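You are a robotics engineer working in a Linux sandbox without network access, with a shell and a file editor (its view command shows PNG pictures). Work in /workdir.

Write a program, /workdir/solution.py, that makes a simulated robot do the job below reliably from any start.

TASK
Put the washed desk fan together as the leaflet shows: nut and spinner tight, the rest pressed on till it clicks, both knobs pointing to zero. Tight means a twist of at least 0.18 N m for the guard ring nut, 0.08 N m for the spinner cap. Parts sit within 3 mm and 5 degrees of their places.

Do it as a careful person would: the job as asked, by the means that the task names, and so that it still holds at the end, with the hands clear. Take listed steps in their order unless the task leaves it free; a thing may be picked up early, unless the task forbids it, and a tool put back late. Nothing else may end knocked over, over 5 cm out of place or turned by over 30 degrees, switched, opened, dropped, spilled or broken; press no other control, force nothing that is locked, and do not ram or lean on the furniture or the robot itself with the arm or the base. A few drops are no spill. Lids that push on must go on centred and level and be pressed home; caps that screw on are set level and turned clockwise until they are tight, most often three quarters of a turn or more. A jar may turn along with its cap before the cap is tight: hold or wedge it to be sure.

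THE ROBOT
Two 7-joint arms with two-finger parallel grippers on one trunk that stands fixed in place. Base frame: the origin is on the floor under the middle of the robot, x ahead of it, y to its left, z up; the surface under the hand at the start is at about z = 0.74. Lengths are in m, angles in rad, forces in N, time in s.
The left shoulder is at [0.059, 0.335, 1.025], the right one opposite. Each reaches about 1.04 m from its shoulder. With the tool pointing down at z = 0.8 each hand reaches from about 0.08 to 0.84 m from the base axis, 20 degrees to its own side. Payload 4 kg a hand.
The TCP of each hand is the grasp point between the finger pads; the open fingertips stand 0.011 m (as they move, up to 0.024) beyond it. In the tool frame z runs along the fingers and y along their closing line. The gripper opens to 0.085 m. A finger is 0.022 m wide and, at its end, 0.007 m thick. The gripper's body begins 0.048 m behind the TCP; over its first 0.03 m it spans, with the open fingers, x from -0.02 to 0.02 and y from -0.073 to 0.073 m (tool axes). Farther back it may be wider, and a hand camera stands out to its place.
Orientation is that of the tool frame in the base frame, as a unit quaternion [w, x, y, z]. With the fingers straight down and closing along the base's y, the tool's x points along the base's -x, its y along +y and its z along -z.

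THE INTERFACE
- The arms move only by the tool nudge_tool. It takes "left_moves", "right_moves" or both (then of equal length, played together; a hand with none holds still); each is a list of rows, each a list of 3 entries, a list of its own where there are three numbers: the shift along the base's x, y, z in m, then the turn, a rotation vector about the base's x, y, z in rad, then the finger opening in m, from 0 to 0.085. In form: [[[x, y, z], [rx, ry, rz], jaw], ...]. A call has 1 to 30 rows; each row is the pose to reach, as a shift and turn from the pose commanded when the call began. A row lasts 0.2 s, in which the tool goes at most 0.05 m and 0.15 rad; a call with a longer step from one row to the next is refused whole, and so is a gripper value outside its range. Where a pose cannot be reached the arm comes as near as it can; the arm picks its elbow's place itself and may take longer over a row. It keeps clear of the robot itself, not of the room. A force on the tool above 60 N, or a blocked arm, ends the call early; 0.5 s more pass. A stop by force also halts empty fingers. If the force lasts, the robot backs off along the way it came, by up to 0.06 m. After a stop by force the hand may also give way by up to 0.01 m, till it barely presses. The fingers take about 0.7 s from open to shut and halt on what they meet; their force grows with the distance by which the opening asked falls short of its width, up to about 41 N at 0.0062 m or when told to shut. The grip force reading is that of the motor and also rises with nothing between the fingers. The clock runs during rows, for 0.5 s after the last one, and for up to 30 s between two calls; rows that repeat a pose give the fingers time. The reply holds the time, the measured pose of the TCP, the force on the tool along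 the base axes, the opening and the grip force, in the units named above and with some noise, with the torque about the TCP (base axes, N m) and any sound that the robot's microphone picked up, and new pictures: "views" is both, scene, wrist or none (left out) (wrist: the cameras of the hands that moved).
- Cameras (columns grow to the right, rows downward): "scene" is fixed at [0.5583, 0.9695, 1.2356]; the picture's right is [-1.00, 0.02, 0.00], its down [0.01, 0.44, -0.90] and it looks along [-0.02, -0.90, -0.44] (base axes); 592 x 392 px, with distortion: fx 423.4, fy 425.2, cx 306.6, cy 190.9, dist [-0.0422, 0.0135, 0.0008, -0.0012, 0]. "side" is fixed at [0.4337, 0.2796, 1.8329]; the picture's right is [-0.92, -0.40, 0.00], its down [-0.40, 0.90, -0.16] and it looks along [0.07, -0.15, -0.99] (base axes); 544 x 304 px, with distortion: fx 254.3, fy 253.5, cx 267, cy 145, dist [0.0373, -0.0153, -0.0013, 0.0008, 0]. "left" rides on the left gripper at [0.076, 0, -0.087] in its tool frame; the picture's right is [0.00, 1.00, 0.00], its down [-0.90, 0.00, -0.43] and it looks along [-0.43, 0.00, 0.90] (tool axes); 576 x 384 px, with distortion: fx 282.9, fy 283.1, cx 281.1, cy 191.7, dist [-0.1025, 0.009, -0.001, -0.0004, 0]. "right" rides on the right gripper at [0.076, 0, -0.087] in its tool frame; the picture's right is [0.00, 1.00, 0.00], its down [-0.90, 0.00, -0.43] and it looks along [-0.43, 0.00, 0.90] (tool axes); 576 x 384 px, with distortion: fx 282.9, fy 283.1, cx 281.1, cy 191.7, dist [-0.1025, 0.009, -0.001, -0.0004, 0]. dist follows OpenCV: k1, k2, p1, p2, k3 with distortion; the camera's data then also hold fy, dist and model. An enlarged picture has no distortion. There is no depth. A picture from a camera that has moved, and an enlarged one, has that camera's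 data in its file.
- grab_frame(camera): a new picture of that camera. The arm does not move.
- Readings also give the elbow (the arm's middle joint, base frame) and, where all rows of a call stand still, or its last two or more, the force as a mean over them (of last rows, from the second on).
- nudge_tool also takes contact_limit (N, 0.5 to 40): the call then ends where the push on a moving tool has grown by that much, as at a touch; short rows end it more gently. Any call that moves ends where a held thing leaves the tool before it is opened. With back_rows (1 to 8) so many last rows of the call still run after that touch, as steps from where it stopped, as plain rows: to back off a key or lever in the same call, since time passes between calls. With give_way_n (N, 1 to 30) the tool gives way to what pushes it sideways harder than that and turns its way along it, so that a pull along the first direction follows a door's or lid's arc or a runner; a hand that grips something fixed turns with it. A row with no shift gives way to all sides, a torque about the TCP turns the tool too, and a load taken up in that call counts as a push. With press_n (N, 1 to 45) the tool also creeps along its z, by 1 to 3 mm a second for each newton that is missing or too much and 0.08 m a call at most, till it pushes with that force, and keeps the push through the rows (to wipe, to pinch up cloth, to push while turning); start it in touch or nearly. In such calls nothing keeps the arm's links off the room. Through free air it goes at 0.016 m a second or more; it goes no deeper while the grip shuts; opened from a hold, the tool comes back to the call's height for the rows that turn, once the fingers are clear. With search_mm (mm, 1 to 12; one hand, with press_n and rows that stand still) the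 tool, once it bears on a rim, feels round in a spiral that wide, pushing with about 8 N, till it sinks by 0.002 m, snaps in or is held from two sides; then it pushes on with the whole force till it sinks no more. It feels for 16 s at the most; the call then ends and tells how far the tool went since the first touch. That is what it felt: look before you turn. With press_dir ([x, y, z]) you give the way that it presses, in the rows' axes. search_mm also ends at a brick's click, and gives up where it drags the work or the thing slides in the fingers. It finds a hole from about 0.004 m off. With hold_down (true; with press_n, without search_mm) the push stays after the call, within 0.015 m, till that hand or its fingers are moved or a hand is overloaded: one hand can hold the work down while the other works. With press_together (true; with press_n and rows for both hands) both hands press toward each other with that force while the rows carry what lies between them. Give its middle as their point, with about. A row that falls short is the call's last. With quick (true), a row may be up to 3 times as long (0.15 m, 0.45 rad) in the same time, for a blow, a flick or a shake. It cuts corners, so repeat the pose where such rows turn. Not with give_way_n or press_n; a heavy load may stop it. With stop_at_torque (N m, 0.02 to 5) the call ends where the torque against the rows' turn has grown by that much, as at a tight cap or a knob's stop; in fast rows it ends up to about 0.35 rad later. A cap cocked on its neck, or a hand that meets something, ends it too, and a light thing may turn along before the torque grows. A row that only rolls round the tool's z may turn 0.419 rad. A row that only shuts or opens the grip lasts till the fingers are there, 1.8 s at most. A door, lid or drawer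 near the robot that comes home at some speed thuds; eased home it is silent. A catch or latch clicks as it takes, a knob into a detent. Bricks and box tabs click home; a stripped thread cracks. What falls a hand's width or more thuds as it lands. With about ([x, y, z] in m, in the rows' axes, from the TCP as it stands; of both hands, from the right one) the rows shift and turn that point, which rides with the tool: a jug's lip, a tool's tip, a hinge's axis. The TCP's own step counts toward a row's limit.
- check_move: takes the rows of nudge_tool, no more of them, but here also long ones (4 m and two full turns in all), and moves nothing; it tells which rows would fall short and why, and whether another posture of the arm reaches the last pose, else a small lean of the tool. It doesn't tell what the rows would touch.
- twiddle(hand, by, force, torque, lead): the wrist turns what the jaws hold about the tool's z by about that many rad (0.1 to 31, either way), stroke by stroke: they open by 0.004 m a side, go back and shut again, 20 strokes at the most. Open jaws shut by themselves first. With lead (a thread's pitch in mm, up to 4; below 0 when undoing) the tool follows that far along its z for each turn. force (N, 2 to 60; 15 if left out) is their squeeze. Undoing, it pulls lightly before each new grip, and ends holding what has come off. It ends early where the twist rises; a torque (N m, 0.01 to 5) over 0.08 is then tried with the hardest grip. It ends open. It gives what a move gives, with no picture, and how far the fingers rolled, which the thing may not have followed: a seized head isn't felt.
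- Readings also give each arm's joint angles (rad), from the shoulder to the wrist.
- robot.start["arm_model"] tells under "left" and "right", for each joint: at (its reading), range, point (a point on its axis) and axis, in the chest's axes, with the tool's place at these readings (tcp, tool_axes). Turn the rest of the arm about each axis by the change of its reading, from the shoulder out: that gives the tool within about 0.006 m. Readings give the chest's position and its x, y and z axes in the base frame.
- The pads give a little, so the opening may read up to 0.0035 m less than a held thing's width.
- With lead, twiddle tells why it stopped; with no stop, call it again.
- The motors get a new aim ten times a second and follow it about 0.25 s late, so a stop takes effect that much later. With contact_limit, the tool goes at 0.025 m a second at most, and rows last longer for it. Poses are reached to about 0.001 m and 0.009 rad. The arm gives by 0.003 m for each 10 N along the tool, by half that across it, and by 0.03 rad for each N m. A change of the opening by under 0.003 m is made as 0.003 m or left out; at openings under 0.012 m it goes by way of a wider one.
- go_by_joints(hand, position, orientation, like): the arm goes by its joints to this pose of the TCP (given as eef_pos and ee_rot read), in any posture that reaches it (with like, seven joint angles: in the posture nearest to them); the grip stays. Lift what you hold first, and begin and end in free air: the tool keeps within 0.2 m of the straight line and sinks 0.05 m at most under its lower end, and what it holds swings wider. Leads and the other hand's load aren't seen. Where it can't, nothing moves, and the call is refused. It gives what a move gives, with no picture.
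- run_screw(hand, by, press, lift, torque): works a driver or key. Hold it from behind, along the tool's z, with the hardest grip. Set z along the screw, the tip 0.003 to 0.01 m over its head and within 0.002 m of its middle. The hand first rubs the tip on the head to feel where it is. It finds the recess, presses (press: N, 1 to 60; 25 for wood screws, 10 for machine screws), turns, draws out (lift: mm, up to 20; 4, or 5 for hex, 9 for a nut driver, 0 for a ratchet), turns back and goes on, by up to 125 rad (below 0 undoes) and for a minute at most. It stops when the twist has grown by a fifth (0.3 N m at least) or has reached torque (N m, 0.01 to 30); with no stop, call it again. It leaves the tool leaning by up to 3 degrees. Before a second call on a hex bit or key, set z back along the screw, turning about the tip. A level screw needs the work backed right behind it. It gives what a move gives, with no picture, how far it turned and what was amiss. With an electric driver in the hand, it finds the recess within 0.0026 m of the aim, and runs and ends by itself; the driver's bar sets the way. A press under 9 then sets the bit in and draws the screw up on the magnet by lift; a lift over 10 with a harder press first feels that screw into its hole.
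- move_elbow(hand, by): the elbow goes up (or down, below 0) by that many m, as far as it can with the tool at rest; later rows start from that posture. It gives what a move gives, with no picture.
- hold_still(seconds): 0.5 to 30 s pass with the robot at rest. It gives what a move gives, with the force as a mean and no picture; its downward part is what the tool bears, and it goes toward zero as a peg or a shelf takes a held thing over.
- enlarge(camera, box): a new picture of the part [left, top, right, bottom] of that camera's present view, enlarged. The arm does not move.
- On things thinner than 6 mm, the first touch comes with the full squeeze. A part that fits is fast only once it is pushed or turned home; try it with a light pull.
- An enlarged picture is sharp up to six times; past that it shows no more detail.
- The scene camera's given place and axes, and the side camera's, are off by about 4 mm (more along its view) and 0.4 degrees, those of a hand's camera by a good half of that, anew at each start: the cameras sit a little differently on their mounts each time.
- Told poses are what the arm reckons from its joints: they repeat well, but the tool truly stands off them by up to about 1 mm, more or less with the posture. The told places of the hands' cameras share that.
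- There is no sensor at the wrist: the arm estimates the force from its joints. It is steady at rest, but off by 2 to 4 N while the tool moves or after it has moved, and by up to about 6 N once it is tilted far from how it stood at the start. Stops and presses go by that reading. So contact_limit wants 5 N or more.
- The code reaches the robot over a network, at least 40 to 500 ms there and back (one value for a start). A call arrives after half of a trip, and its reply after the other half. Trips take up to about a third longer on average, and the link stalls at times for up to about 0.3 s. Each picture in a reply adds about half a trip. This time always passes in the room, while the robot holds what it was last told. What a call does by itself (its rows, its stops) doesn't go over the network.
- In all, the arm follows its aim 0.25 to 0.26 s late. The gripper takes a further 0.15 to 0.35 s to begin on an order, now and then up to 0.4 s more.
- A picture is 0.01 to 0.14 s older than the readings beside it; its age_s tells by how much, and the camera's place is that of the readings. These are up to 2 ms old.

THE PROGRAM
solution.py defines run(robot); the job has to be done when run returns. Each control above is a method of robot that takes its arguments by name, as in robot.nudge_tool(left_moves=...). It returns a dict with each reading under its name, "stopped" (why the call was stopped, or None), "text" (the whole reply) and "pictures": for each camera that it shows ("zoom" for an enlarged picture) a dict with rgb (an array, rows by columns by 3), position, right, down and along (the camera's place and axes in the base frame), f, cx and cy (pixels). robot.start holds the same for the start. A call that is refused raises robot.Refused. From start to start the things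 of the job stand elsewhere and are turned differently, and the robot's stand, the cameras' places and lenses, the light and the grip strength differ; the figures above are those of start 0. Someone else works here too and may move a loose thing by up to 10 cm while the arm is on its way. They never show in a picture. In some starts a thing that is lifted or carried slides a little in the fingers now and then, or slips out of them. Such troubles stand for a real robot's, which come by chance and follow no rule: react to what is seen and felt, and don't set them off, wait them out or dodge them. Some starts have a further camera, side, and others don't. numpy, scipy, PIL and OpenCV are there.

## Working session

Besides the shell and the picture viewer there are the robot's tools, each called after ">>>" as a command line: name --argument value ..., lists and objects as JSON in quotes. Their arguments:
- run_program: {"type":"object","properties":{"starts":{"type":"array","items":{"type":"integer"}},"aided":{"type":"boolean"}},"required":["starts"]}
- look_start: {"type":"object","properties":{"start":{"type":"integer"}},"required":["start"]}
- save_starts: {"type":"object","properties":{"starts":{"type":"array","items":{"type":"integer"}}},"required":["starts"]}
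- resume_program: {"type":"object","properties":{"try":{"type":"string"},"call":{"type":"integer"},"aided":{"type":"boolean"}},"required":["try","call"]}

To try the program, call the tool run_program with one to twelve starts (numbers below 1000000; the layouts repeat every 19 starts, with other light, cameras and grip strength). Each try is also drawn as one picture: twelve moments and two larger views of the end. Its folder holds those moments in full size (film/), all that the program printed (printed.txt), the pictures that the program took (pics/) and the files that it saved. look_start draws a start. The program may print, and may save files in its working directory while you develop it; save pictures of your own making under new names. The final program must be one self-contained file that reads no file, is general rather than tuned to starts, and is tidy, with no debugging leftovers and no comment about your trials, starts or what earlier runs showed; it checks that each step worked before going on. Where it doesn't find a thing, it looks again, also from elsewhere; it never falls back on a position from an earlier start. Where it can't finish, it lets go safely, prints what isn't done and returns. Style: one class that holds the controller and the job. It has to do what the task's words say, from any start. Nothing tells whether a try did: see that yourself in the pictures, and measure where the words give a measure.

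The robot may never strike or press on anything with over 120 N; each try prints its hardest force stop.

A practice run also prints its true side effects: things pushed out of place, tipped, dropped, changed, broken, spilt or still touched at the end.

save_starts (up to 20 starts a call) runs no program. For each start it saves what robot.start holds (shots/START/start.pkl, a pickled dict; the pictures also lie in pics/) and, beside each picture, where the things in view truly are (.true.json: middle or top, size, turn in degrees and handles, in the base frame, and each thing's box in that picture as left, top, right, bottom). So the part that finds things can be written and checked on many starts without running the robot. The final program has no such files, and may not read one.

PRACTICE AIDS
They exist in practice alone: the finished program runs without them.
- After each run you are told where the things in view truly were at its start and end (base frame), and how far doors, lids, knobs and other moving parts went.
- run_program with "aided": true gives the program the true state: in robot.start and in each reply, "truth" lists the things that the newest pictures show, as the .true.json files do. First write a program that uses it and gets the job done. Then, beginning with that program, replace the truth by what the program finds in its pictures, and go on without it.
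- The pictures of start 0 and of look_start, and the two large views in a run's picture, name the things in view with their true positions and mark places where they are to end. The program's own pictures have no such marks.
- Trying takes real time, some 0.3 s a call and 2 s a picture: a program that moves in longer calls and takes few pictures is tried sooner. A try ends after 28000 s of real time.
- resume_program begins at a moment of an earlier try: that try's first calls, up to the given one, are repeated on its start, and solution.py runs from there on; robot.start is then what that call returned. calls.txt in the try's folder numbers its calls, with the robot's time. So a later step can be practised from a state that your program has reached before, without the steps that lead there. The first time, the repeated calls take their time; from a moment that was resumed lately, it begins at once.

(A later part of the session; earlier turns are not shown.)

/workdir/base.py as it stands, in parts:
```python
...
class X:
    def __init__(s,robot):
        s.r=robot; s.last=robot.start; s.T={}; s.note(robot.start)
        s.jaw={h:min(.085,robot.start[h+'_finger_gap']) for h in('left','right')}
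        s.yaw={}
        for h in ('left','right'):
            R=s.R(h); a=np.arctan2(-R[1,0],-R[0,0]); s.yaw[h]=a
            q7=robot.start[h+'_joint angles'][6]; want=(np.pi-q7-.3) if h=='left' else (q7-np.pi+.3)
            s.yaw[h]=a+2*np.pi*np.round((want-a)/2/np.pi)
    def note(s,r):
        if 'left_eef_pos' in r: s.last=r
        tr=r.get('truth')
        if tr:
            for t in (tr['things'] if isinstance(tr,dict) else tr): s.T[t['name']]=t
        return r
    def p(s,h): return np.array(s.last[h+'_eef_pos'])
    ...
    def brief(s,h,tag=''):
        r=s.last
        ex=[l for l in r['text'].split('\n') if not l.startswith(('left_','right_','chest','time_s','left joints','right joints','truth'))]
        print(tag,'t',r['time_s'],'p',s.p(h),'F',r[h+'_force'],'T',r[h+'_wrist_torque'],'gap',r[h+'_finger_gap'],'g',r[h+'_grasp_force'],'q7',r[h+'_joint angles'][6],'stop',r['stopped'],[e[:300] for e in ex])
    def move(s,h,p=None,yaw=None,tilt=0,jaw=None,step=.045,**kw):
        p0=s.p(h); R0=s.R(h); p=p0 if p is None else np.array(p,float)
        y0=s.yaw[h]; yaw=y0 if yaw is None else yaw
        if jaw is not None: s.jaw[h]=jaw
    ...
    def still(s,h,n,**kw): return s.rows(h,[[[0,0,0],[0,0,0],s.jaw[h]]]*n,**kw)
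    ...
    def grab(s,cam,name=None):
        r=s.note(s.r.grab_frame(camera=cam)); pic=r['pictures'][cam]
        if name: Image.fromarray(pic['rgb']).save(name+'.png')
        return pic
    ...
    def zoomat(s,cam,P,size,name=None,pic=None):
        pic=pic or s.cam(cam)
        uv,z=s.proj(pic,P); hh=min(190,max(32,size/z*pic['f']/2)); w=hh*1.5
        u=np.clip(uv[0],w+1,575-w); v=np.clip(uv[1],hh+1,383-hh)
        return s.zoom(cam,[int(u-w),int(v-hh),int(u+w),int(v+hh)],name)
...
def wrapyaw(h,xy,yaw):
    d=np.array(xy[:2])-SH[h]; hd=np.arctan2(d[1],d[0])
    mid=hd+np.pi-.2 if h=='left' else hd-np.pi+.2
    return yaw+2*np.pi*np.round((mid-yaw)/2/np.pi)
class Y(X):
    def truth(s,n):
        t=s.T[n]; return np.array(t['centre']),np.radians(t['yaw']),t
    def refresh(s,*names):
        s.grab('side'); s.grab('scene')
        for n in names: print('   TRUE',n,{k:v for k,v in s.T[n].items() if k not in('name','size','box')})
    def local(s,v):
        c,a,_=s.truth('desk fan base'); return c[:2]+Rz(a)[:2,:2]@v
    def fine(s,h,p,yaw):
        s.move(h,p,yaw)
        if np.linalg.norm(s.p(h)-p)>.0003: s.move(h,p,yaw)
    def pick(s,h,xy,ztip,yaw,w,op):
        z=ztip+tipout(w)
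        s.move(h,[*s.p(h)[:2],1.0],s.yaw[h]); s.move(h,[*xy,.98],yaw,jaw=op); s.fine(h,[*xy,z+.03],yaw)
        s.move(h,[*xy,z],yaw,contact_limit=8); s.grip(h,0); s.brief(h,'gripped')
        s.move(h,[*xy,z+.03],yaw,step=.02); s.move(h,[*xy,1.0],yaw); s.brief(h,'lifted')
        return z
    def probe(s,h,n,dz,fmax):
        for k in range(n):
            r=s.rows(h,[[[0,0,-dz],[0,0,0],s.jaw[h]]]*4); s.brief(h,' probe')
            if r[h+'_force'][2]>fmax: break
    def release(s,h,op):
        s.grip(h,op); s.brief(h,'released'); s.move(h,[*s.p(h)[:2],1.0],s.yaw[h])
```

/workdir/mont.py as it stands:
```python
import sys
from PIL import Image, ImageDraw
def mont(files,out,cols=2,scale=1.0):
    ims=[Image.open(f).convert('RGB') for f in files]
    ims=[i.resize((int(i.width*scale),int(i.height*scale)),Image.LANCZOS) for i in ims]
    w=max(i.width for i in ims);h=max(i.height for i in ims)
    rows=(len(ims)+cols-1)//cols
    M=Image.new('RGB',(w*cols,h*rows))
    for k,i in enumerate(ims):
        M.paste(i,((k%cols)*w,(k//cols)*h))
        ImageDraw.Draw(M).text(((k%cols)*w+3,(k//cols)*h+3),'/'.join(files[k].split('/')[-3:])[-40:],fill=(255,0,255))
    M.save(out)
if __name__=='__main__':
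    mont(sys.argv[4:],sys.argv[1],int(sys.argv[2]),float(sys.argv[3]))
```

```bash
cd /workdir/runs/007_start8; grep -v -e "'position'" -e '^left_' -e '^right_' -e '^chest' printed.txt | cut -c1-330 | head -70
```

```text
gripped t 12.8 p [0.41   0.4058 0.7717] F [0.2, 0.5, 1.1] T [0.17, -0.01, 0.0] gap 0.0281 g 38.2 q7 1.093 stop None []
lifted t 15.6 p [0.4095 0.406  1.    ] F [-0.3, 1.2, 0.4] T [0.09, -0.15, 0.05] gap 0.0281 g 37.9 q7 0.99 stop None []
seat z 0.7981035616162016
 t 23.5 p [0.4803 0.0753 0.799 ] F [1.9, 1.2, 10.0] T [0.18, 0.03, 0.13] gap 0.0281 g 38.1 q7 2.377 stop None []
 probe t 24.9 p [0.4803 0.0754 0.7989] F [1.1, 1.7, 13.4] T [0.16, 0.06, 0.13] gap 0.0281 g 38.0 q7 2.377 stop None []
 probe t 26.3 p [0.4806 0.0753 0.7987] F [0.5, 2.3, 16.9] T [0.17, 0.07, 0.13] gap 0.0281 g 38.1 q7 2.375 stop None []
 probe t 27.7 p [0.4806 0.0753 0.7986] F [-1.2, 3.2, 21.1] T [0.2, 0.08, 0.14] gap 0.0281 g 37.5 q7 2.375 stop None []
 probe t 29.1 p [0.4807 0.0753 0.7986] F [-2.1, 3.9, 25.0] T [0.22, 0.07, 0.14] gap 0.0281 g 37.2 q7 2.374 stop None []
 probe t 30.5 p [0.4807 0.0753 0.7984] F [-2.0, 4.7, 28.3] T [0.28, 0.04, 0.13] gap 0.0281 g 37.6 q7 2.37 stop None []
 probe t 31.9 p [0.4809 0.0755 0.7968] F [-2.6, 5.0, 28.7] T [0.21, -0.03, 0.12] gap 0.0281 g 37.6 q7 2.368 stop None []
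 probe t 33.3 p [0.4812 0.0754 0.795 ] F [-3.0, 5.0, 28.9] T [0.26, -0.13, 0.19] gap 0.0281 g 37.7 q7 2.368 stop None []
 probe t 34.7 p [0.4813 0.0754 0.7942] F [-3.7, 5.8, 31.3] T [0.21, -0.11, 0.17] gap 0.0281 g 37.5 q7 2.368 stop None []
 probe t 36.1 p [0.4814 0.0754 0.7941] F [-4.8, 6.6, 34.8] T [0.17, -0.08, 0.17] gap 0.0281 g 38.2 q7 2.368 stop None []
 probe t 37.5 p [0.4814 0.0754 0.7941] F [-5.8, 7.3, 38.8] T [0.17, -0.02, 0.16] gap 0.0281 g 37.9 q7 2.37 stop None []
 probe t 38.9 p [0.4814 0.0754 0.7941] F [-6.8, 8.1, 42.6] T [0.18, 0.02, 0.18] gap 0.0281 g 38.0 q7 2.37 stop None []
 probe t 40.3 p [0.4814 0.0754 0.7941] F [-7.7, 8.8, 46.4] T [0.18, 0.08, 0.18] gap 0.0281 g 37.7 q7 2.37 stop None []
 probe t 41.7 p [0.4814 0.0754 0.7941] F [-8.6, 9.4, 50.2] T [0.21, 0.11, 0.19] gap 0.0281 g 37.8 q7 2.37 stop None []
time_s: 41.7
left joints allow a turn about the tool's z of: [1.222, -6.283]
['stopped', 'text', 'time_s', 'left_eef_pos', 'left_ee_rot', 'left_force', 'left_mean force', 'left_wrist_torque', 'left_finger_gap', 'left_grasp_force', 'left_joint angles', 'left_elbow', 'right_eef_pos', 'right_ee_rot', 'right_force', 'right_mean force', 'right_wrist_torque', 'right_finger_gap', 'right_grasp_force', 'right_joi
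released t 43.8 p [0.4815 0.0757 0.7943] F [0.6, 1.0, 0.6] T [-0.09, -0.06, 0.26] gap 0.0399 g 0.1 q7 2.367 stop None []
SHORT 0.0268 t 45.4 p [0.4772 0.0755 0.9735] F [0.0, 0.3, 0.2] T [0.18, -0.07, 0.09] gap 0.0399 g 0.1 q7 2.461 stop None []
   TRUE speed knob {'centre': [0.481, 0.076, 0.78], 'yaw': -94.0, 'tilt': 0, 'foot_top_z': [0.771, 0.788]}
   TRUE desk fan base {'centre': [0.541, 0.031, 0.835], 'yaw': -94.0, 'tilt': 0, 'foot_top_z': [0.74, 0.93]}
gripped t 55.3 p [0.5086 0.2775 0.772 ] F [0.0, 0.0, 1.3] T [-0.06, -0.3, 0.21] gap 0.0281 g 38.6 q7 2.655 stop None []
lifted t 58.8 p [0.509  0.2789 0.9987] F [-0.9, 0.6, 1.9] T [-0.03, -0.3, 0.0] gap 0.0281 g 37.8 q7 2.8 stop None []
seat z 0.7981035616162016
press 10 t 67.1 p [ 0.4739 -0.0046  0.7995] F [-2.9, 5.0, 11.4] T [0.22, -0.05, 0.25] gap 0.0281 g 37.4 q7 2.232 stop None []
press 20 t 69.3 p [ 0.474  -0.0046  0.7994] F [-4.0, 7.2, 19.8] T [0.28, -0.01, 0.25] gap 0.0281 g 37.5 q7 2.229 stop None []
press 30 t 71.5 p [ 0.474  -0.0046  0.798 ] F [-7.5, 9.7, 29.0] T [0.25, 0.11, 0.33] gap 0.0281 g 38.4 q7 2.225 stop None ['heard: snap']
press 40 t 73.7 p [ 0.4749 -0.0046  0.7938] F [-6.1, 11.5, 41.3] T [0.1, 0.45, 0.21] gap 0.0281 g 37.8 q7 2.227 stop None []
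press 45 t 75.9 p [ 0.4749 -0.0047  0.7938] F [-7.0, 12.4, 44.9] T [0.13, 0.49, 0.24] gap 0.0281 g 37.8 q7 2.227 stop None []
time_s: 75.9
left joints allow a turn about the tool's z of: [1.222, -6.283]
['stopped', 'text', 'time_s', 'left_eef_pos', 'left_ee_rot', 'left_force', 'left_mean force', 'left_wrist_torque', 'left_finger_gap', 'left_grasp_force', 'left_joint angles', 'left_elbow', 'right_eef_pos', 'right_ee_rot', 'right_force', 'right_mean force', 'right_wrist_torque', 'right_finger_gap', 'right_grasp_force', 'right_joi
released t 77.9 p [ 0.4747 -0.0043  0.7938] F [-0.2, 0.8, 1.3] T [0.0, -0.14, 0.23] gap 0.0399 g 0.1 q7 2.225 stop None []
SHORT 0.0253 t 80.3 p [ 0.4735 -0.0057  0.9748] F [0.4, 1.2, 0.5] T [0.02, -0.12, 0.04] gap 0.0399 g 0.0 q7 2.316 stop None []
   TRUE timer knob {'centre': [0.474, -0.004, 0.779], 'yaw': -94.0, 'tilt': 0, 'foot_top_z': [0.77, 0.787]}
   TRUE desk fan base {'centre': [0.541, 0.031, 0.835], 'yaw': -94.0, 'tilt': 0, 'foot_top_z': [0.74, 0.93]}
gripped t 90.5 p [0.4791 0.3863 0.7934] F [0.7, 2.0, 1.7] T [-0.28, -0.02, -0.01] gap 0.0036 g 33.2 q7 1.669 stop None []
lifted t 92.9 p [0.479  0.3868 1.0001] F [-0.1, 1.0, -0.4] T [-0.18, -0.2, 0.1] gap 0.0036 g 33.6 q7 1.691 stop None []
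seat z 0.9196258994579123
 t 100.0 p [0.4921 0.0289 0.9205] F [-1.1, 0.6, 0.3] T [-0.14, -0.38, 0.09] gap 0.0036 g 33.7 q7 0.88 stop None []
released t 101.2 p [0.4921 0.0289 0.9206] F [-1.2, 0.8, 0.8] T [-0.14, -0.43, 0.12] gap 0.0201 g 0.1 q7 0.878 stop None []
   TRUE rear fan guard {'centre': [0.57, 0.029, 0.888], 'yaw': 90.0, 'tilt': 0, 'foot_top_z': [0.87, 0.906]}
   TRUE desk fan base {'centre': [0.541, 0.031, 0.835], 'yaw': -94.0, 'tilt': 0, 'foot_top_z': [0.74, 0.93]}
press guard 10 t 108.2 p [0.5712 0.0292 0.8962] F [-1.9, 2.2, 10.0] T [-0.02, -0.02, 0.16] gap 0.036 g 1.1 q7 0.96 stop None []
press guard 25 t 110.9 p [0.5701 0.0285 0.8968] F [-9.6, 3.9, 26.5] T [0.18, -0.05, 0.03] gap 0.0287 g 9.7 q7 0.96 stop None []
press guard 40 t 113.2 p [0.5723 0.0285 0.896 ] F [-7.4, 6.6, 39.6] T [0.08, 0.37, 0.02] gap 0.0352 g 7.5 q7 0.96 stop None []
STOP t 114.4 p [0.5693 0.0297 0.9644] F [0.4, 0.3, 0.2] T [0.07, -0.2, 0.12] gap 0.036 g 0.1 q7 0.969 stop stopped in row 3 (left hand): the held thing left the tool; the commanded pose is now the measured one ['stopped in row 3 (left hand): the held thing left the tool; the commanded pose is now the measured one']
   TRUE rear fan guard {'centre': [0.571, 0.029, 0.888], 'yaw': 90.0, 'tilt': 0, 'foot_top_z': [0.87, 0.906]}
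   TRUE desk fan base {'centre': [0.541, 0.031, 0.835], 'yaw': -94.0, 'tilt': 0, 'foot_top_z': [0.74, 0.93]}
gripped t 123.4 p [0.5924 0.2429 0.7686] F [0.1, 1.7, 1.1] T [-0.12, -0.11, 0.05] gap 0.0452 g 37.7 q7 1.276 stop None []
lifted t 126.1 p [0.5931 0.243  1.    ] F [0.3, 1.3, 0.3] T [-0.21, 0.0, -0.1] gap 0.0452 g 38.2 q7 1.335 stop None []
nut on top of boss at z 0.9129730551164352
 probe t 133.1 p [0.5712 0.029  0.9147] F [0.3, 0.2, 0.9] T [-0.02, -0.04, 0.13] gap 0.0452 g 38.1 q7 -0.459 stop None []
 probe t 134.4 p [0.5711 0.029  0.9127] F [0.4, 1.0, 0.6] T [-0.03, -0.05, 0.2] gap 0.0452 g 37.2 q7 -0.459 stop None []
 probe t 135.8 p [0.5711 0.0292 0.9114] F [0.3, 0.9, 1.1] T [-0.07, -0.08, 0.29] gap 0.0452 g 37.3 q7 -0.459 stop None []
 probe t 137.2 p [0.5711 0.029  0.9112] F [-0.3, 1.5, 4.6] T [-0.17, -0.09, 0.27] gap 0.0452 g 37.2 q7 -0.457 stop None []
 probe t 138.8 p [0.5709 0.0286 0.9081] F [-0.7, 1.2, 1.2] T [-0.03, -0.29, 0.17] gap 0.0452 g 38.0 q7 -0.459 stop None []
 probe t 140.2 p [0.571  0.0284 0.9071] F [-0.1, 0.9, 1.5] T [0.03, -0.23, 0.18] gap 0.0452 g 37.5 q7 -0.459 stop None []
 probe t 141.6 p [0.571  0.0286 0.9057] F [0.7, 0.7, 1.5] T [0.08, -0.17, 0.13] gap 0.0449 g 37.2 q7 -0.459 stop None []
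 probe t 143.0 p [0.5711 0.0282 0.9037] F [0.4, 0.0, 0.1] T [0.11, -0.21, 0.23] gap 0.0449 g 37.2 q7 -0.459 stop None []
 probe t 144.4 p [0.5711 0.0282 0.9037] F [1.4, -1.9, 1.9] T [0.18, -0.19, 0.24] gap 0.0449 g 37.7 q7 -0.459 stop None []
 probe t 145.8 p [0.5711 0.0282 0.9037] F [1.0, -1.9, 4.8] T [0.33, -0.12, 0.22] gap 0.0449 g 37.3 q7 -0.461 stop None []
 probe t 147.2 p [0.5711 0.0282 0.9036] F [0.6, -1.7, 6.3] T [0.37, -0.11, 0.18] gap 0.0449 g 37.5 q7 -0.461 stop None []
 probe t 148.6 p [0.5712 0.0282 0.9036] F [-0.1, -1.2, 7.8] T [0.33, -0.12, 0.2] gap 0.0449 g 37.0 q7 -0.461 stop None []
   TRUE guard ring nut {'centre': [0.571, 0.029, 0.886], 'yaw': 102.0, 'tilt': 0, 'foot_top_z': [0.879, 0.893]}
NOW TWIDDLE
twiddle t 172.1 p [0.5712 0.0281 0.9024] F [-0.3, 0.9, 0.5] T [-0.23, -0.24, -0.07] gap 0.0668 g 0.1 q7 2.325 stop None ['fingers rolled: 6.301', 'strokes: 3']
```

```bash
cd /workdir; tail -8 runs/007_start8/calls.txt; python3 - <<'E'
s=open('base.py').read()
s=s.replace("""        s.r=robot; s.last=robot.start; s.T={}; s.note(robot.start)
""","""        s.r=robot; s.T={}
        if 'left_eef_pos' not in robot.start or 'scene' not in robot.start.get('pictures',{}):
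            st=robot.hold_still(seconds=.5); g=robot.grab_frame(camera='scene'); st['pictures']=g['pictures']; st['truth']=g.get('truth'); robot.start=st
        s.last=robot.start; s.note(robot.start)
""")
s=s.replace("""        tr=r.get('truth')
""","""        for l in r['text'].split('\\n'):
            if 'heard' in l: print('   ***',l)
        tr=r.get('truth')
""")
open('base.py','w').write(s)
E
cat > exp1.py <<'E'
def run(robot):
    x=Y(robot); sc=robot.start['pictures']['scene']; h='left'; n='guard ring nut'; x.refresh(n)
    M=x.local([0,.03])
    for k in range(8):
        r=x.note(robot.twiddle(hand=h,by=4.0,force=20,torque=.25,lead=2.0)); x.brief(h,'twiddle'); x.refresh(n,'desk fan base','rear fan guard')
        if r['fingers rolled']<3.9: break
    print(r['text'][-600:])
    x.zoomat('scene',[*M,.89],.08,'nut_side',pic=sc)
    x.move(h,[*M,1.0],x.yaw[h]); x.zoomat(h,[*M,.88],.08,'nut_top')
    x.move(h,[.45,.35,1.05],x.yaw[h])
    h='right'; n='fan rotor'; c,a,_=x.truth(n); M=x.local([0,.03])
    yaw=wrapyaw(h,c,-np.pi/2)
    z=x.pick(h,c[:2],.763,yaw,.036,.05); x.grab(h,'rotor_held'); x.zoomat('scene',x.p(h)-[0,0,.03],.1,'rotor_side',pic=sc); x.refresh(n)
    z0=z+.891-.744; print('seat',z0)
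    x.move(h,[*M,1.0],yaw); x.fine(h,[*M,z0+.043],yaw); x.zoomat(h,[*M,.94],.08,'rotor_near')
    x.probe(h,24,.003,24); x.refresh(n); x.zoomat('scene',[*M,.91],.08,'rotor_side2',pic=sc)
E
cat base.py exp1.py > solution.py
```

```text
99 147.2 s nudge_tool
100 148.6 s nudge_tool
101 148.7 s grab_frame
102 148.8 s grab_frame
103 172.1 s twiddle
104 172.2 s grab_frame
105 172.3 s grab_frame
106 172.5 s enlarge
```

>>> resume_program --try "007_start8" --call 103 --aided true

```text
start 8: the program ran to its end; ended at 425 s after 71 calls; force stops 0; side effects: dfan rotor is still touched; picture: runs/008_start8/film.png
truly, at the start (base frame, m): desk fan base middle [0.541, 0.031, 0.835], turned -94.0 degrees; rear fan guard middle [0.558, 0.387, 0.762], turned 91.0 degrees; fan rotor middle [0.455, -0.18, 0.758], turned -163.0 degrees; speed knob middle [0.41, 0.406, 0.752], turned 47.0 degrees; timer knob middle [0.509, 0.278, 0.752], turned -85.0 degrees; guard ring nut middle [0.593, 0.243, 0.751], turned 11.0 degrees; spinner cap middle [0.418, -0.296, 0.752], turned -93.0 degrees; front fan guard middle [0.591, -0.267, 0.771], turned -93.0 degrees; hub cover middle [0.414, 0.231, 0.753], turned 87.0 degrees; fan drying tray middle [0.532, -0.232, 0.745], turned -93.0 degrees; fan drying tray middle [0.522, 0.33, 0.745], turned -90.0 degrees
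truly, at the end (base frame, m): desk fan base middle [0.54, 0.033, 0.835], turned -97.0 degrees; rear fan guard middle [0.569, 0.029, 0.888], turned 88.0 degrees; fan rotor middle [0.57, 0.03, 0.906], turned -157.0 degrees; speed knob middle [0.481, 0.08, 0.78], turned -97.0 degrees; timer knob middle [0.472, 0.001, 0.779], turned -96.0 degrees; guard ring nut middle [0.57, 0.03, 0.88], turned 94.0 degrees; spinner cap middle [0.418, -0.296, 0.752], turned -93.0 degrees; front fan guard middle [0.591, -0.267, 0.771], turned -93.0 degrees; hub cover middle [0.414, 0.231, 0.753], turned 87.0 degrees; fan drying tray middle [0.522, 0.33, 0.745], turned -90.0 degrees; fan drying tray middle [0.532, -0.232, 0.745], turned -93.0 degrees; desk fan leaflet middle [0.867, 0.187, 0.873], turned -111.0 degrees; green toddler t-shirt middle [0.55, 0.619, 0.762], its own corners (two of the hem, then the upper outer ends) [[0.595, 0.563, 0.756], [0.564, 0.566, 0.741], [0.579, 0.623, 0.741], [0.446, 0.566, 0.741]], the middle of its top edge [0.534, 0.654, 0.744], 23% lying open
0.57   0.0289 0.9658] F [1.9, 1.0, 1.3] T [-0.02, 0.32, 0.14] gap 0.0364 g 37.6 q7 0.794 stop None []
 probe t 402.6 p [0.5699 0.0291 0.9634] F [1.2, 1.8, 1.8] T [-0.11, 0.25, 0.07] gap 0.0364 g 38.3 q7 0.792 stop None []
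 probe t 404.0 p [0.5699 0.0292 0.9605] F [0.9, 2.0, 0.3] T [-0.02, 0.2, -0.01] gap 0.0364 g 37.9 q7 0.791 stop None []
 probe t 405.4 p [0.5699 0.0289 0.9568] F [2.6, 2.3, 0.4] T [-0.1, 0.44, 0.07] gap 0.0364 g 37.9 q7 0.789 stop None []
 probe t 406.8 p [0.5698 0.0289 0.9543] F [1.3, 2.4, 0.2] T [-0.11, 0.18, 0.16] gap 0.0364 g 37.7 q7 0.789 stop None []
 probe t 408.2 p [0.5697 0.029  0.9514] F [1.6, 2.6, -0.1] T [-0.18, 0.27, 0.09] gap 0.0364 g 37.9 q7 0.787 stop None []
 probe t 409.6 p [0.5698 0.0289 0.9482] F [1.2, 2.2, 0.3] T [-0.03, 0.24, 0.21] gap 0.0364 g 38.0 q7 0.785 stop None []
 probe t 411.0 p [0.5701 0.0289 0.9453] F [0.3, 2.5, -0.3] T [-0.09, 0.15, 0.14] gap 0.0364 g 38.1 q7 0.785 stop None []
 probe t 412.4 p [0.5699 0.029  0.9424] F [0.5, 2.4, -0.3] T [-0.25, 0.27, 0.12] gap 0.0364 g 37.6 q7 0.784 stop None []
 probe t 413.8 p [0.5701 0.029  0.9393] F [0.7, 0.8, -0.9] T [0.03, 0.37, 0.04] gap 0.0364 g 37.8 q7 0.784 stop None []
 probe t 415.2 p [0.5699 0.0288 0.9362] F [1.1, 0.2, -0.2] T [0.12, 0.47, 0.08] gap 0.0364 g 37.3 q7 0.782 stop None []
 probe t 416.6 p [0.57   0.0291 0.9348] F [1.6, 0.6, 2.7] T [0.0, 0.51, 0.07] gap 0.0364 g 37.8 q7 0.78 stop None []
 probe t 418.0 p [0.57   0.0291 0.9348] F [0.5, -0.5, 7.4] T [-0.05, 0.62, 0.06] gap 0.0364 g 37.8 q7 0.78 stop None []
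 probe t 419.4 p [0.57   0.0291 0.9348] F [-0.2, -1.2, 11.4] T [-0.08, 0.67, 0.1] gap 0.0364 g 37.9 q7 0.782 stop None []
 probe t 420.8 p [0.5701 0.0294 0.9347] F [-1.3, -1.6, 15.0] T [-0.04, 0.58, 0.07] gap 0.036 g 38.4 q7 0.778 stop None []
 probe t 422.2 p [0.5701 0.0296 0.9346] F [-0.7, -1.4, 17.4] T [-0.08, 0.53, 0.02] gap 0.036 g 37.5 q7 0.775 stop None []
 probe t 423.6 p [0.5701 0.0298 0.9335] F [-1.0, -1.3, 19.6] T [0.03, 0.5, 0.04] gap 0.0352 g 37.3 q7 0.777 stop None []
 probe t 425.0 p [0.5701 0.0298 0.9334] F [-2.4, -2.9, 24.9] T [0.0, 0.61, 0.06] gap 0.0352 g 38.2 q7 0.778 stop None []
   TRUE fan rotor {'centre': [0.57, 0.03, 0.906], 'yaw': -157.0, 'tilt': 0, 'foot_top_z': [0.892, 0.92]}
rotor_side2 {'position': array([0.3353, 0.9176, 1.2077]), 'right': array([-0.96  , -0.2801,  0.    ]), 'down': array([-0.1132,  0.3882, -0.9146]), 'along': array([ 0.2562, -0.878 , -0.4043]), 'f': 2713.1, 'cx': 231.6, 'cy': 477.4, 'age_s': 0.07}
```

```bash
cd /workdir/runs/008*; grep -v -e "'position'" -e '^left_' -e '^right_' -e '^chest' printed.txt | cut -c1-330 | head -90; python3 ../../mont.py /tmp/m.png 3 .9 nut_side.png nut_top.png rotor_held.png rotor_side.png rotor_near.png rotor_side2.png
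```

```text
   TRUE guard ring nut {'centre': [0.572, 0.029, 0.885], 'yaw': 102.0, 'tilt': 0, 'foot_top_z': [0.878, 0.892]}
twiddle t 204.6 p [0.5715 0.0287 0.9017] F [-0.1, 0.8, 1.3] T [-0.07, -0.35, -0.06] gap 0.0668 g 0.0 q7 0.288 stop None ['fingers rolled: 3.997', 'strokes: 3']
   TRUE guard ring nut {'centre': [0.572, 0.029, 0.884], 'yaw': -126.0, 'tilt': 0, 'foot_top_z': [0.877, 0.891]}
   TRUE desk fan base {'centre': [0.542, 0.031, 0.835], 'yaw': -94.0, 'tilt': 0, 'foot_top_z': [0.74, 0.93]}
   TRUE rear fan guard {'centre': [0.571, 0.029, 0.888], 'yaw': 91.0, 'tilt': 0, 'foot_top_z': [0.87, 0.906]}
twiddle t 225.9 p [0.5717 0.0284 0.9009] F [1.0, 0.8, 0.8] T [-0.08, -0.09, -0.04] gap 0.0668 g 0.1 q7 1.033 stop None ['fingers rolled: 3.997', 'strokes: 3']
   TRUE guard ring nut {'centre': [0.572, 0.029, 0.884], 'yaw': 5.0, 'tilt': 0, 'foot_top_z': [0.877, 0.891]}
   TRUE desk fan base {'centre': [0.542, 0.031, 0.835], 'yaw': -94.0, 'tilt': 0, 'foot_top_z': [0.74, 0.93]}
   TRUE rear fan guard {'centre': [0.572, 0.029, 0.888], 'yaw': 91.0, 'tilt': 0, 'foot_top_z': [0.87, 0.906]}
twiddle t 247.1 p [0.572  0.0281 0.9005] F [1.7, 0.8, 1.4] T [-0.08, 0.03, 0.0] gap 0.0668 g 0.1 q7 1.777 stop None ['fingers rolled: 3.997', 'strokes: 3']
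   TRUE guard ring nut {'centre': [0.572, 0.029, 0.883], 'yaw': 137.0, 'tilt': 0, 'foot_top_z': [0.876, 0.89]}
   TRUE desk fan base {'centre': [0.542, 0.031, 0.835], 'yaw': -94.0, 'tilt': 0, 'foot_top_z': [0.74, 0.93]}
   TRUE rear fan guard {'centre': [0.572, 0.029, 0.888], 'yaw': 91.0, 'tilt': 0, 'foot_top_z': [0.87, 0.906]}
twiddle t 267.9 p [0.5714 0.0283 0.9002] F [-0.1, -0.1, 1.2] T [0.09, -0.31, -0.02] gap 0.0668 g 0.1 q7 2.532 stop None ['fingers rolled: 3.997', 'strokes: 2']
   TRUE guard ring nut {'centre': [0.572, 0.029, 0.882], 'yaw': -91.0, 'tilt': 0, 'foot_top_z': [0.875, 0.889]}
   TRUE desk fan base {'centre': [0.542, 0.031, 0.835], 'yaw': -94.0, 'tilt': 0, 'foot_top_z': [0.74, 0.93]}
   TRUE rear fan guard {'centre': [0.572, 0.028, 0.888], 'yaw': 91.0, 'tilt': 0, 'foot_top_z': [0.87, 0.906]}
twiddle t 299.1 p [0.572  0.0281 0.8996] F [0.0, 1.0, 0.1] T [-0.04, -0.19, -0.03] gap 0.0665 g 0.0 q7 0.494 stop None ['fingers rolled: 3.997', 'strokes: 3']
   TRUE guard ring nut {'centre': [0.571, 0.028, 0.882], 'yaw': 41.0, 'tilt': 0, 'foot_top_z': [0.875, 0.889]}
   TRUE desk fan base {'centre': [0.542, 0.03, 0.835], 'yaw': -93.0, 'tilt': 0, 'foot_top_z': [0.74, 0.93]}
   TRUE rear fan guard {'centre': [0.571, 0.028, 0.888], 'yaw': 92.0, 'tilt': 0, 'foot_top_z': [0.87, 0.906]}
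twiddle t 322.0 p [0.5722 0.0278 0.8987] F [1.2, 0.4, -0.5] T [-0.01, -0.04, -0.01] gap 0.0668 g 0.0 q7 1.243 stop None ['fingers rolled: 3.997', 'strokes: 3']
   TRUE guard ring nut {'centre': [0.571, 0.029, 0.881], 'yaw': 172.0, 'tilt': 0, 'foot_top_z': [0.874, 0.888]}
   TRUE desk fan base {'centre': [0.541, 0.03, 0.835], 'yaw': -93.0, 'tilt': 0, 'foot_top_z': [0.74, 0.93]}
   TRUE rear fan guard {'centre': [0.571, 0.028, 0.888], 'yaw': 92.0, 'tilt': 0, 'foot_top_z': [0.87, 0.906]}
twiddle t 345.1 p [0.5717 0.0283 0.8989] F [0.2, -0.3, 1.3] T [0.28, -0.19, -0.01] gap 0.0668 g 0.0 q7 1.99 stop None ['fingers rolled: 3.997', 'strokes: 3']
   TRUE guard ring nut {'centre': [0.571, 0.028, 0.881], 'yaw': -56.0, 'tilt': 0, 'foot_top_z': [0.874, 0.888]}
   TRUE desk fan base {'centre': [0.541, 0.03, 0.835], 'yaw': -93.0, 'tilt': 0, 'foot_top_z': [0.74, 0.93]}
   TRUE rear fan guard {'centre': [0.571, 0.028, 0.888], 'yaw': 92.0, 'tilt': 0, 'foot_top_z': [0.87, 0.906]}
twiddle t 374.8 p [0.5699 0.0288 0.8985] F [-0.1, 0.6, 0.9] T [-0.08, -0.14, -0.16] gap 0.0668 g 0.1 q7 1.524 stop the twist at the wrist rose to the torque asked for ['fingers rolled: 3.334', 'strokes: 3', 'stopped: the twist at the wrist rose to the torque asked for']
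   TRUE guard ring nut {'centre': [0.57, 0.03, 0.88], 'yaw': 94.0, 'tilt': 0, 'foot_top_z': [0.873, 0.887]}
   TRUE desk fan base {'centre': [0.54, 0.033, 0.835], 'yaw': -97.0, 'tilt': 0, 'foot_top_z': [0.74, 0.93]}
   TRUE rear fan guard {'centre': [0.569, 0.029, 0.888], 'yaw': 88.0, 'tilt': 0, 'foot_top_z': [0.87, 0.906]}
 0.33, 1.293, 1.524]
fingers rolled: 3.334
strokes: 3
stopped: the twist at the wrist rose to the torque asked for
gripped t 389.6 p [ 0.4543 -0.18    0.7868] F [1.4, 0.6, 1.3] T [0.13, 0.41, -0.03] gap 0.0364 g 37.8 q7 0.852 stop None []
lifted t 392.5 p [ 0.4542 -0.1798  1.0006] F [0.5, -0.4, -1.0] T [0.24, 0.14, 0.2] gap 0.0364 g 37.7 q7 1.021 stop None []
   TRUE fan rotor {'centre': [0.454, -0.18, 0.971], 'yaw': -164.0, 'tilt': 1, 'foot_top_z': [0.956, 0.986]}
seat 0.9333464547780923
 probe t 398.4 p [0.5703 0.0292 0.9724] F [0.6, 1.1, 0.9] T [-0.13, 0.19, 0.12] gap 0.0364 g 37.7 q7 0.796 stop None []
 probe t 399.8 p [0.5701 0.0291 0.9687] F [1.6, 0.9, 1.4] T [0.02, 0.29, 0.11] gap 0.0364 g 37.6 q7 0.794 stop None []
 probe t 401.2 p [0.57   0.0289 0.9658] F [1.9, 1.0, 1.3] T [-0.02, 0.32, 0.14] gap 0.0364 g 37.6 q7 0.794 stop None []
 probe t 402.6 p [0.5699 0.0291 0.9634] F [1.2, 1.8, 1.8] T [-0.11, 0.25, 0.07] gap 0.0364 g 38.3 q7 0.792 stop None []
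 probe t 404.0 p [0.5699 0.0292 0.9605] F [0.9, 2.0, 0.3] T [-0.02, 0.2, -0.01] gap 0.0364 g 37.9 q7 0.791 stop None []
 probe t 405.4 p [0.5699 0.0289 0.9568] F [2.6, 2.3, 0.4] T [-0.1, 0.44, 0.07] gap 0.0364 g 37.9 q7 0.789 stop None []
 probe t 406.8 p [0.5698 0.0289 0.9543] F [1.3, 2.4, 0.2] T [-0.11, 0.18, 0.16] gap 0.0364 g 37.7 q7 0.789 stop None []
 probe t 408.2 p [0.5697 0.029  0.9514] F [1.6, 2.6, -0.1] T [-0.18, 0.27, 0.09] gap 0.0364 g 37.9 q7 0.787 stop None []
 probe t 409.6 p [0.5698 0.0289 0.9482] F [1.2, 2.2, 0.3] T [-0.03, 0.24, 0.21] gap 0.0364 g 38.0 q7 0.785 stop None []
 probe t 411.0 p [0.5701 0.0289 0.9453] F [0.3, 2.5, -0.3] T [-0.09, 0.15, 0.14] gap 0.0364 g 38.1 q7 0.785 stop None []
 probe t 412.4 p [0.5699 0.029  0.9424] F [0.5, 2.4, -0.3] T [-0.25, 0.27, 0.12] gap 0.0364 g 37.6 q7 0.784 stop None []
 probe t 413.8 p [0.5701 0.029  0.9393] F [0.7, 0.8, -0.9] T [0.03, 0.37, 0.04] gap 0.0364 g 37.8 q7 0.784 stop None []
 probe t 415.2 p [0.5699 0.0288 0.9362] F [1.1, 0.2, -0.2] T [0.12, 0.47, 0.08] gap 0.0364 g 37.3 q7 0.782 stop None []
 probe t 416.6 p [0.57   0.0291 0.9348] F [1.6, 0.6, 2.7] T [0.0, 0.51, 0.07] gap 0.0364 g 37.8 q7 0.78 stop None []
 probe t 418.0 p [0.57   0.0291 0.9348] F [0.5, -0.5, 7.4] T [-0.05, 0.62, 0.06] gap 0.0364 g 37.8 q7 0.78 stop None []
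 probe t 419.4 p [0.57   0.0291 0.9348] F [-0.2, -1.2, 11.4] T [-0.08, 0.67, 0.1] gap 0.0364 g 37.9 q7 0.782 stop None []
 probe t 420.8 p [0.5701 0.0294 0.9347] F [-1.3, -1.6, 15.0] T [-0.04, 0.58, 0.07] gap 0.036 g 38.4 q7 0.778 stop None []
 probe t 422.2 p [0.5701 0.0296 0.9346] F [-0.7, -1.4, 17.4] T [-0.08, 0.53, 0.02] gap 0.036 g 37.5 q7 0.775 stop None []
 probe t 423.6 p [0.5701 0.0298 0.9335] F [-1.0, -1.3, 19.6] T [0.03, 0.5, 0.04] gap 0.0352 g 37.3 q7 0.777 stop None []
 probe t 425.0 p [0.5701 0.0298 0.9334] F [-2.4, -2.9, 24.9] T [0.0, 0.61, 0.06] gap 0.0352 g 38.2 q7 0.778 stop None []
   TRUE fan rotor {'centre': [0.57, 0.03, 0.906], 'yaw': -157.0, 'tilt': 0, 'foot_top_z': [0.892, 0.92]}
```

View /tmp/m.png

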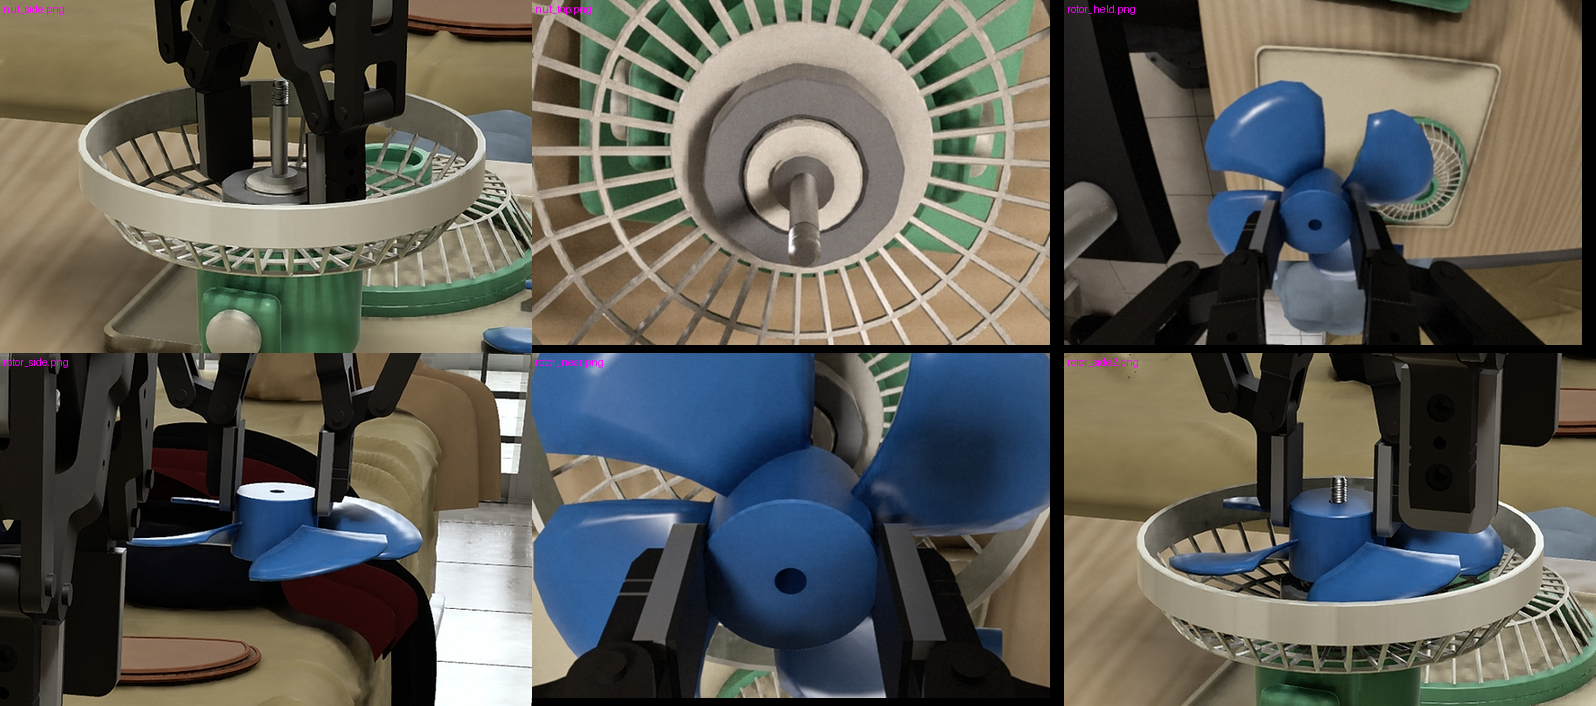

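```bash
cd /workdir; grep -n twiddle runs/008_start8/calls.txt; tail -4 runs/008_start8/calls.txt; cat > exp1.py <<'E'
def run(robot):
    x=Y(robot); sc=robot.start['pictures']['scene']; h='right'; n='fan rotor'; x.refresh(n)
    x.jaw[h]=0
    x.release(h,.046)
    M=x.local([0,.03]); yaw=x.yaw[h]
    x.move(h,[*M,.96],yaw,jaw=.012); x.fine(h,[*M,.948],yaw)
    for f in (10,20,25,30,35,40,45):
        r=x.still(h,6,press_n=f); x.brief(h,'press %d'%f)
        if 'heard' in r['text']: break
    x.move(h,[*M,1.0],yaw); x.refresh(n)
    n='spinner cap'; c,a,_=x.truth(n)
    yaw=wrapyaw(h,c,-np.pi/2)
    z=x.pick(h,c[:2],.747,yaw,.028,.045); x.zoomat(h,x.p(h)-[0,0,.02],.05,'spin_held')
    z0=z+.93-.744; print('bottom at shaft top',z0); M=x.local([0,.03])
    x.move(h,[*M,1.0],yaw); x.zoomat(h,[*M,.95],.08,'spin_hover'); x.fine(h,[*M,z0+.003],yaw)
    x.probe(h,10,.0015,6); x.refresh(n)
    for k in range(12):
        r=x.note(robot.twiddle(hand=h,by=6.0,force=15,torque=.14,lead=1.0)); x.brief(h,'twiddle'); x.refresh(n,'desk fan base','fan rotor')
        if r['fingers rolled']<5.9: break
    x.zoomat('scene',[*M,.91],.08,'spin_side',pic=sc)
    x.move(h,[*M,1.0],x.yaw[h])
    n='front fan guard'; c,a,_=x.truth(n)
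    yaw=wrapyaw(h,c,-np.pi/2)
    z=x.pick(h,c[:2],.7905,yaw,.048,.062); x.grab(h,'front_held'); x.refresh(n)
    x.move(h,[*c[:2],1.02],yaw); M=x.local([0,.03])
    x.move(h,[*M,1.02],yaw); z0=z+.906-.744; print('bottom at rim top',z0); x.grab(h,'front_hover')
    x.fine(h,[*M,z0+.004],yaw); x.zoomat('scene',[*M,.92],.13,'front_side',pic=sc)
    x.probe(h,14,.002,20); x.refresh(n)
    x.release(h,.06); x.refresh(n); x.zoomat('scene',[*M,.92],.13,'front_side2',pic=sc)
    x.move(h,[*M,1.0],yaw,jaw=0); x.move(h,[*M,.95],yaw,contact_limit=6); x.brief(h)
    for f in (10,20,25,30,35,40,45):
        r=x.still(h,6,press_n=f); x.brief(h,'press %d'%f)
        if 'heard' in r['text']: break
    x.move(h,[*M,1.02],yaw); x.refresh(n); x.move(h,[.45,-.3,1.05],yaw)
    h='left'; n='hub cover'; c,a,_=x.truth(n); yaw=wrapyaw(h,c,np.pi/2)
    z=x.pick(h,c[:2],.753,yaw,.048,.062); x.zoomat('scene',x.p(h)-[0,0,.02],.08,'hub_side',pic=sc); M=x.local([0,.03])
    x.move(h,[*c[:2],1.01],yaw); x.move(h,[*M,1.01],yaw); x.zoomat(h,[*M,.97],.1,'hub_hover')
    z0=z+x.T['front fan guard']['foot_top_z'][1]-.744; print('bottom at ring top',z0)
    x.fine(h,[*M,z0+.003],yaw); x.probe(h,14,.002,12); x.refresh(n)
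    x.release(h,.06); x.move(h,[*M,1.01],yaw,jaw=0); x.move(h,[*M,.95],yaw,contact_limit=6); x.brief(h)
    for f in (10,20,25,30,35,40,45):
        r=x.still(h,6,press_n=f); x.brief(h,'press %d'%f)
        if 'heard' in r['text']: break
    x.move(h,[*M,1.02],yaw); x.refresh(n,'front fan guard'); x.move(h,[.45,.3,1.05],yaw); x.zoomat('scene',[*M,.92],.13,'end_side',pic=sc)
E
cat base.py exp1.py > solution.py
```

```text
103:103 172.1 s twiddle
108:108 204.6 s twiddle
111:111 225.9 s twiddle
114:114 247.1 s twiddle
117:117 267.9 s twiddle
120:120 299.1 s twiddle
123:123 322.0 s twiddle
126:126 345.1 s twiddle
129:129 374.8 s twiddle
171 425.0 s nudge_tool
172 425.1 s grab_frame
173 425.2 s grab_frame
174 425.4 s enlarge
```

>>> resume_program --try "008_start8" --call 171 --aided true

```text
start 8: the program ran to its end; ended at 683 s after 142 calls; force stops 0; side effects: none; picture: runs/009_start8/film.png
truly, at the start (base frame, m): desk fan base middle [0.541, 0.031, 0.835], turned -94.0 degrees; rear fan guard middle [0.558, 0.387, 0.762], turned 91.0 degrees; fan rotor middle [0.455, -0.18, 0.758], turned -163.0 degrees; speed knob middle [0.41, 0.406, 0.752], turned 47.0 degrees; timer knob middle [0.509, 0.278, 0.752], turned -85.0 degrees; guard ring nut middle [0.593, 0.243, 0.751], turned 11.0 degrees; spinner cap middle [0.418, -0.296, 0.752], turned -93.0 degrees; front fan guard middle [0.591, -0.267, 0.771], turned -93.0 degrees; hub cover middle [0.414, 0.231, 0.753], turned 87.0 degrees; fan drying tray middle [0.532, -0.232, 0.745], turned -93.0 degrees; fan drying tray middle [0.522, 0.33, 0.745], turned -90.0 degrees
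truly, at the end (base frame, m): desk fan base middle [0.563, -0.012, 0.841], turned 7.0 degrees; rear fan guard middle [0.56, 0.021, 0.892], turned -169.0 degrees; fan rotor middle [0.559, 0.023, 0.91], turned -55.0 degrees; speed knob middle [0.531, -0.083, 0.79], turned -11.0 degrees; guard ring nut middle [0.559, 0.021, 0.884], turned -162.0 degrees; spinner cap middle [0.559, 0.024, 0.932], turned 21.0 degrees; front fan guard middle [0.559, 0.024, 0.931], turned -93.0 degrees; hub cover middle [0.559, 0.025, 0.961], turned 89.0 degrees; fan drying tray middle [0.522, 0.33, 0.745], turned -90.0 degrees; fan drying tray middle [0.532, -0.232, 0.745], turned -93.0 degrees; green toddler t-shirt middle [0.55, 0.619, 0.762], its own corners (two of the hem, then the upper outer ends) [[0.595, 0.563, 0.756], [0.564, 0.566, 0.741], [0.579, 0.623, 0.741], [0.446, 0.566, 0.741]], the middle of its top edge [0.534, 0.654, 0.744], 23% lying open
] T [-0.07, -0.06, 0.1] gap 0.0479 g 37.2 q7 0.834 stop None []
 probe t 665.1 p [0.5601 0.018  0.9908] F [0.2, 1.5, 6.1] T [-0.13, -0.08, 0.09] gap 0.0479 g 38.3 q7 0.834 stop None []
 probe t 666.5 p [0.5605 0.018  0.9901] F [0.1, 1.8, 7.8] T [-0.09, -0.08, 0.15] gap 0.0479 g 38.2 q7 0.833 stop None []
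 probe t 667.9 p [0.5606 0.0181 0.9896] F [0.2, 1.9, 9.1] T [-0.07, -0.23, 0.19] gap 0.0479 g 37.9 q7 0.831 stop None []
 probe t 669.3 p [0.5607 0.018  0.9896] F [-0.2, 2.0, 12.8] T [-0.01, -0.14, 0.18] gap 0.0479 g 37.9 q7 0.831 stop None []
   TRUE hub cover {'centre': [0.561, 0.018, 0.968], 'yaw': 87.0, 'tilt': 4, 'foot_top_z': [0.957, 0.979]}
released t 671.2 p [0.5607 0.0181 0.9895] F [0.0, 0.5, 1.2] T [0.04, -0.04, 0.11] gap 0.0604 g 0.0 q7 0.831 stop None []
STOP t 675.0 p [0.5603 0.0186 0.9959] F [0.7, 0.6, 1.3] T [-0.01, -0.13, -0.01] gap 0.0 g 30.9 q7 0.843 stop stopped in row 1 (left hand): the force on the tool changed by as much as was asked; the commanded pose now lies on the row's line, as far along as the tool got ["stopped in row 1 (left hand): the force on the tool changed by as much as was asked; the commanded pose now lies on the row's line, as far along as the tool got"]
 t 675.0 p [0.5603 0.0186 0.9959] F [0.7, 0.6, 1.3] T [-0.01, -0.13, -0.01] gap 0.0 g 30.9 q7 0.843 stop stopped in row 1 (left hand): the force on the tool changed by as much as was asked; the commanded pose now lies on the row's line, as far along as the tool got ["stopped in row 1 (left hand): the force on the tool changed by as much as was asked; the commanded pose now lies on the row's line, as far along as the tool got"]
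press 10 t 676.8 p [0.5602 0.0173 0.9948] F [-0.8, 1.4, 9.4] T [-0.14, 0.01, -0.01] gap 0.0 g 27.9 q7 0.84 stop None []
   *** heard: snap
press 20 t 678.5 p [0.5604 0.0176 0.9941] F [0.8, 2.5, 19.7] T [-0.14, 0.3, -0.04] gap 0.0 g 28.1 q7 0.838 stop None ['heard: snap']
SHORT 0.0140 t 679.3 p [0.5581 0.0179 1.0061] F [0.9, 1.2, -0.1] T [0.07, 0.06, 0.14] gap 0.0 g 30.4 q7 0.846 stop None []
   TRUE hub cover {'centre': [0.559, 0.025, 0.961], 'yaw': 89.0, 'tilt': 4, 'foot_top_z': [0.95, 0.971]}
   TRUE front fan guard {'centre': [0.559, 0.024, 0.931], 'yaw': -93.0, 'tilt': 4, 'foot_top_z': [0.897, 0.965]}
end_side {'position': array([0.3353, 0.9176, 1.2077]), 'right': array([-0.96  , -0.2801,  0.    ]), 'down': array([-0.1132,  0.3882, -0.9146]), 'along': array([ 0.2562, -0.878 , -0.4043]), 'f': 2713.1, 'cx': 194.6, 'cy': 514.2, 'age_s': 0.077}
```

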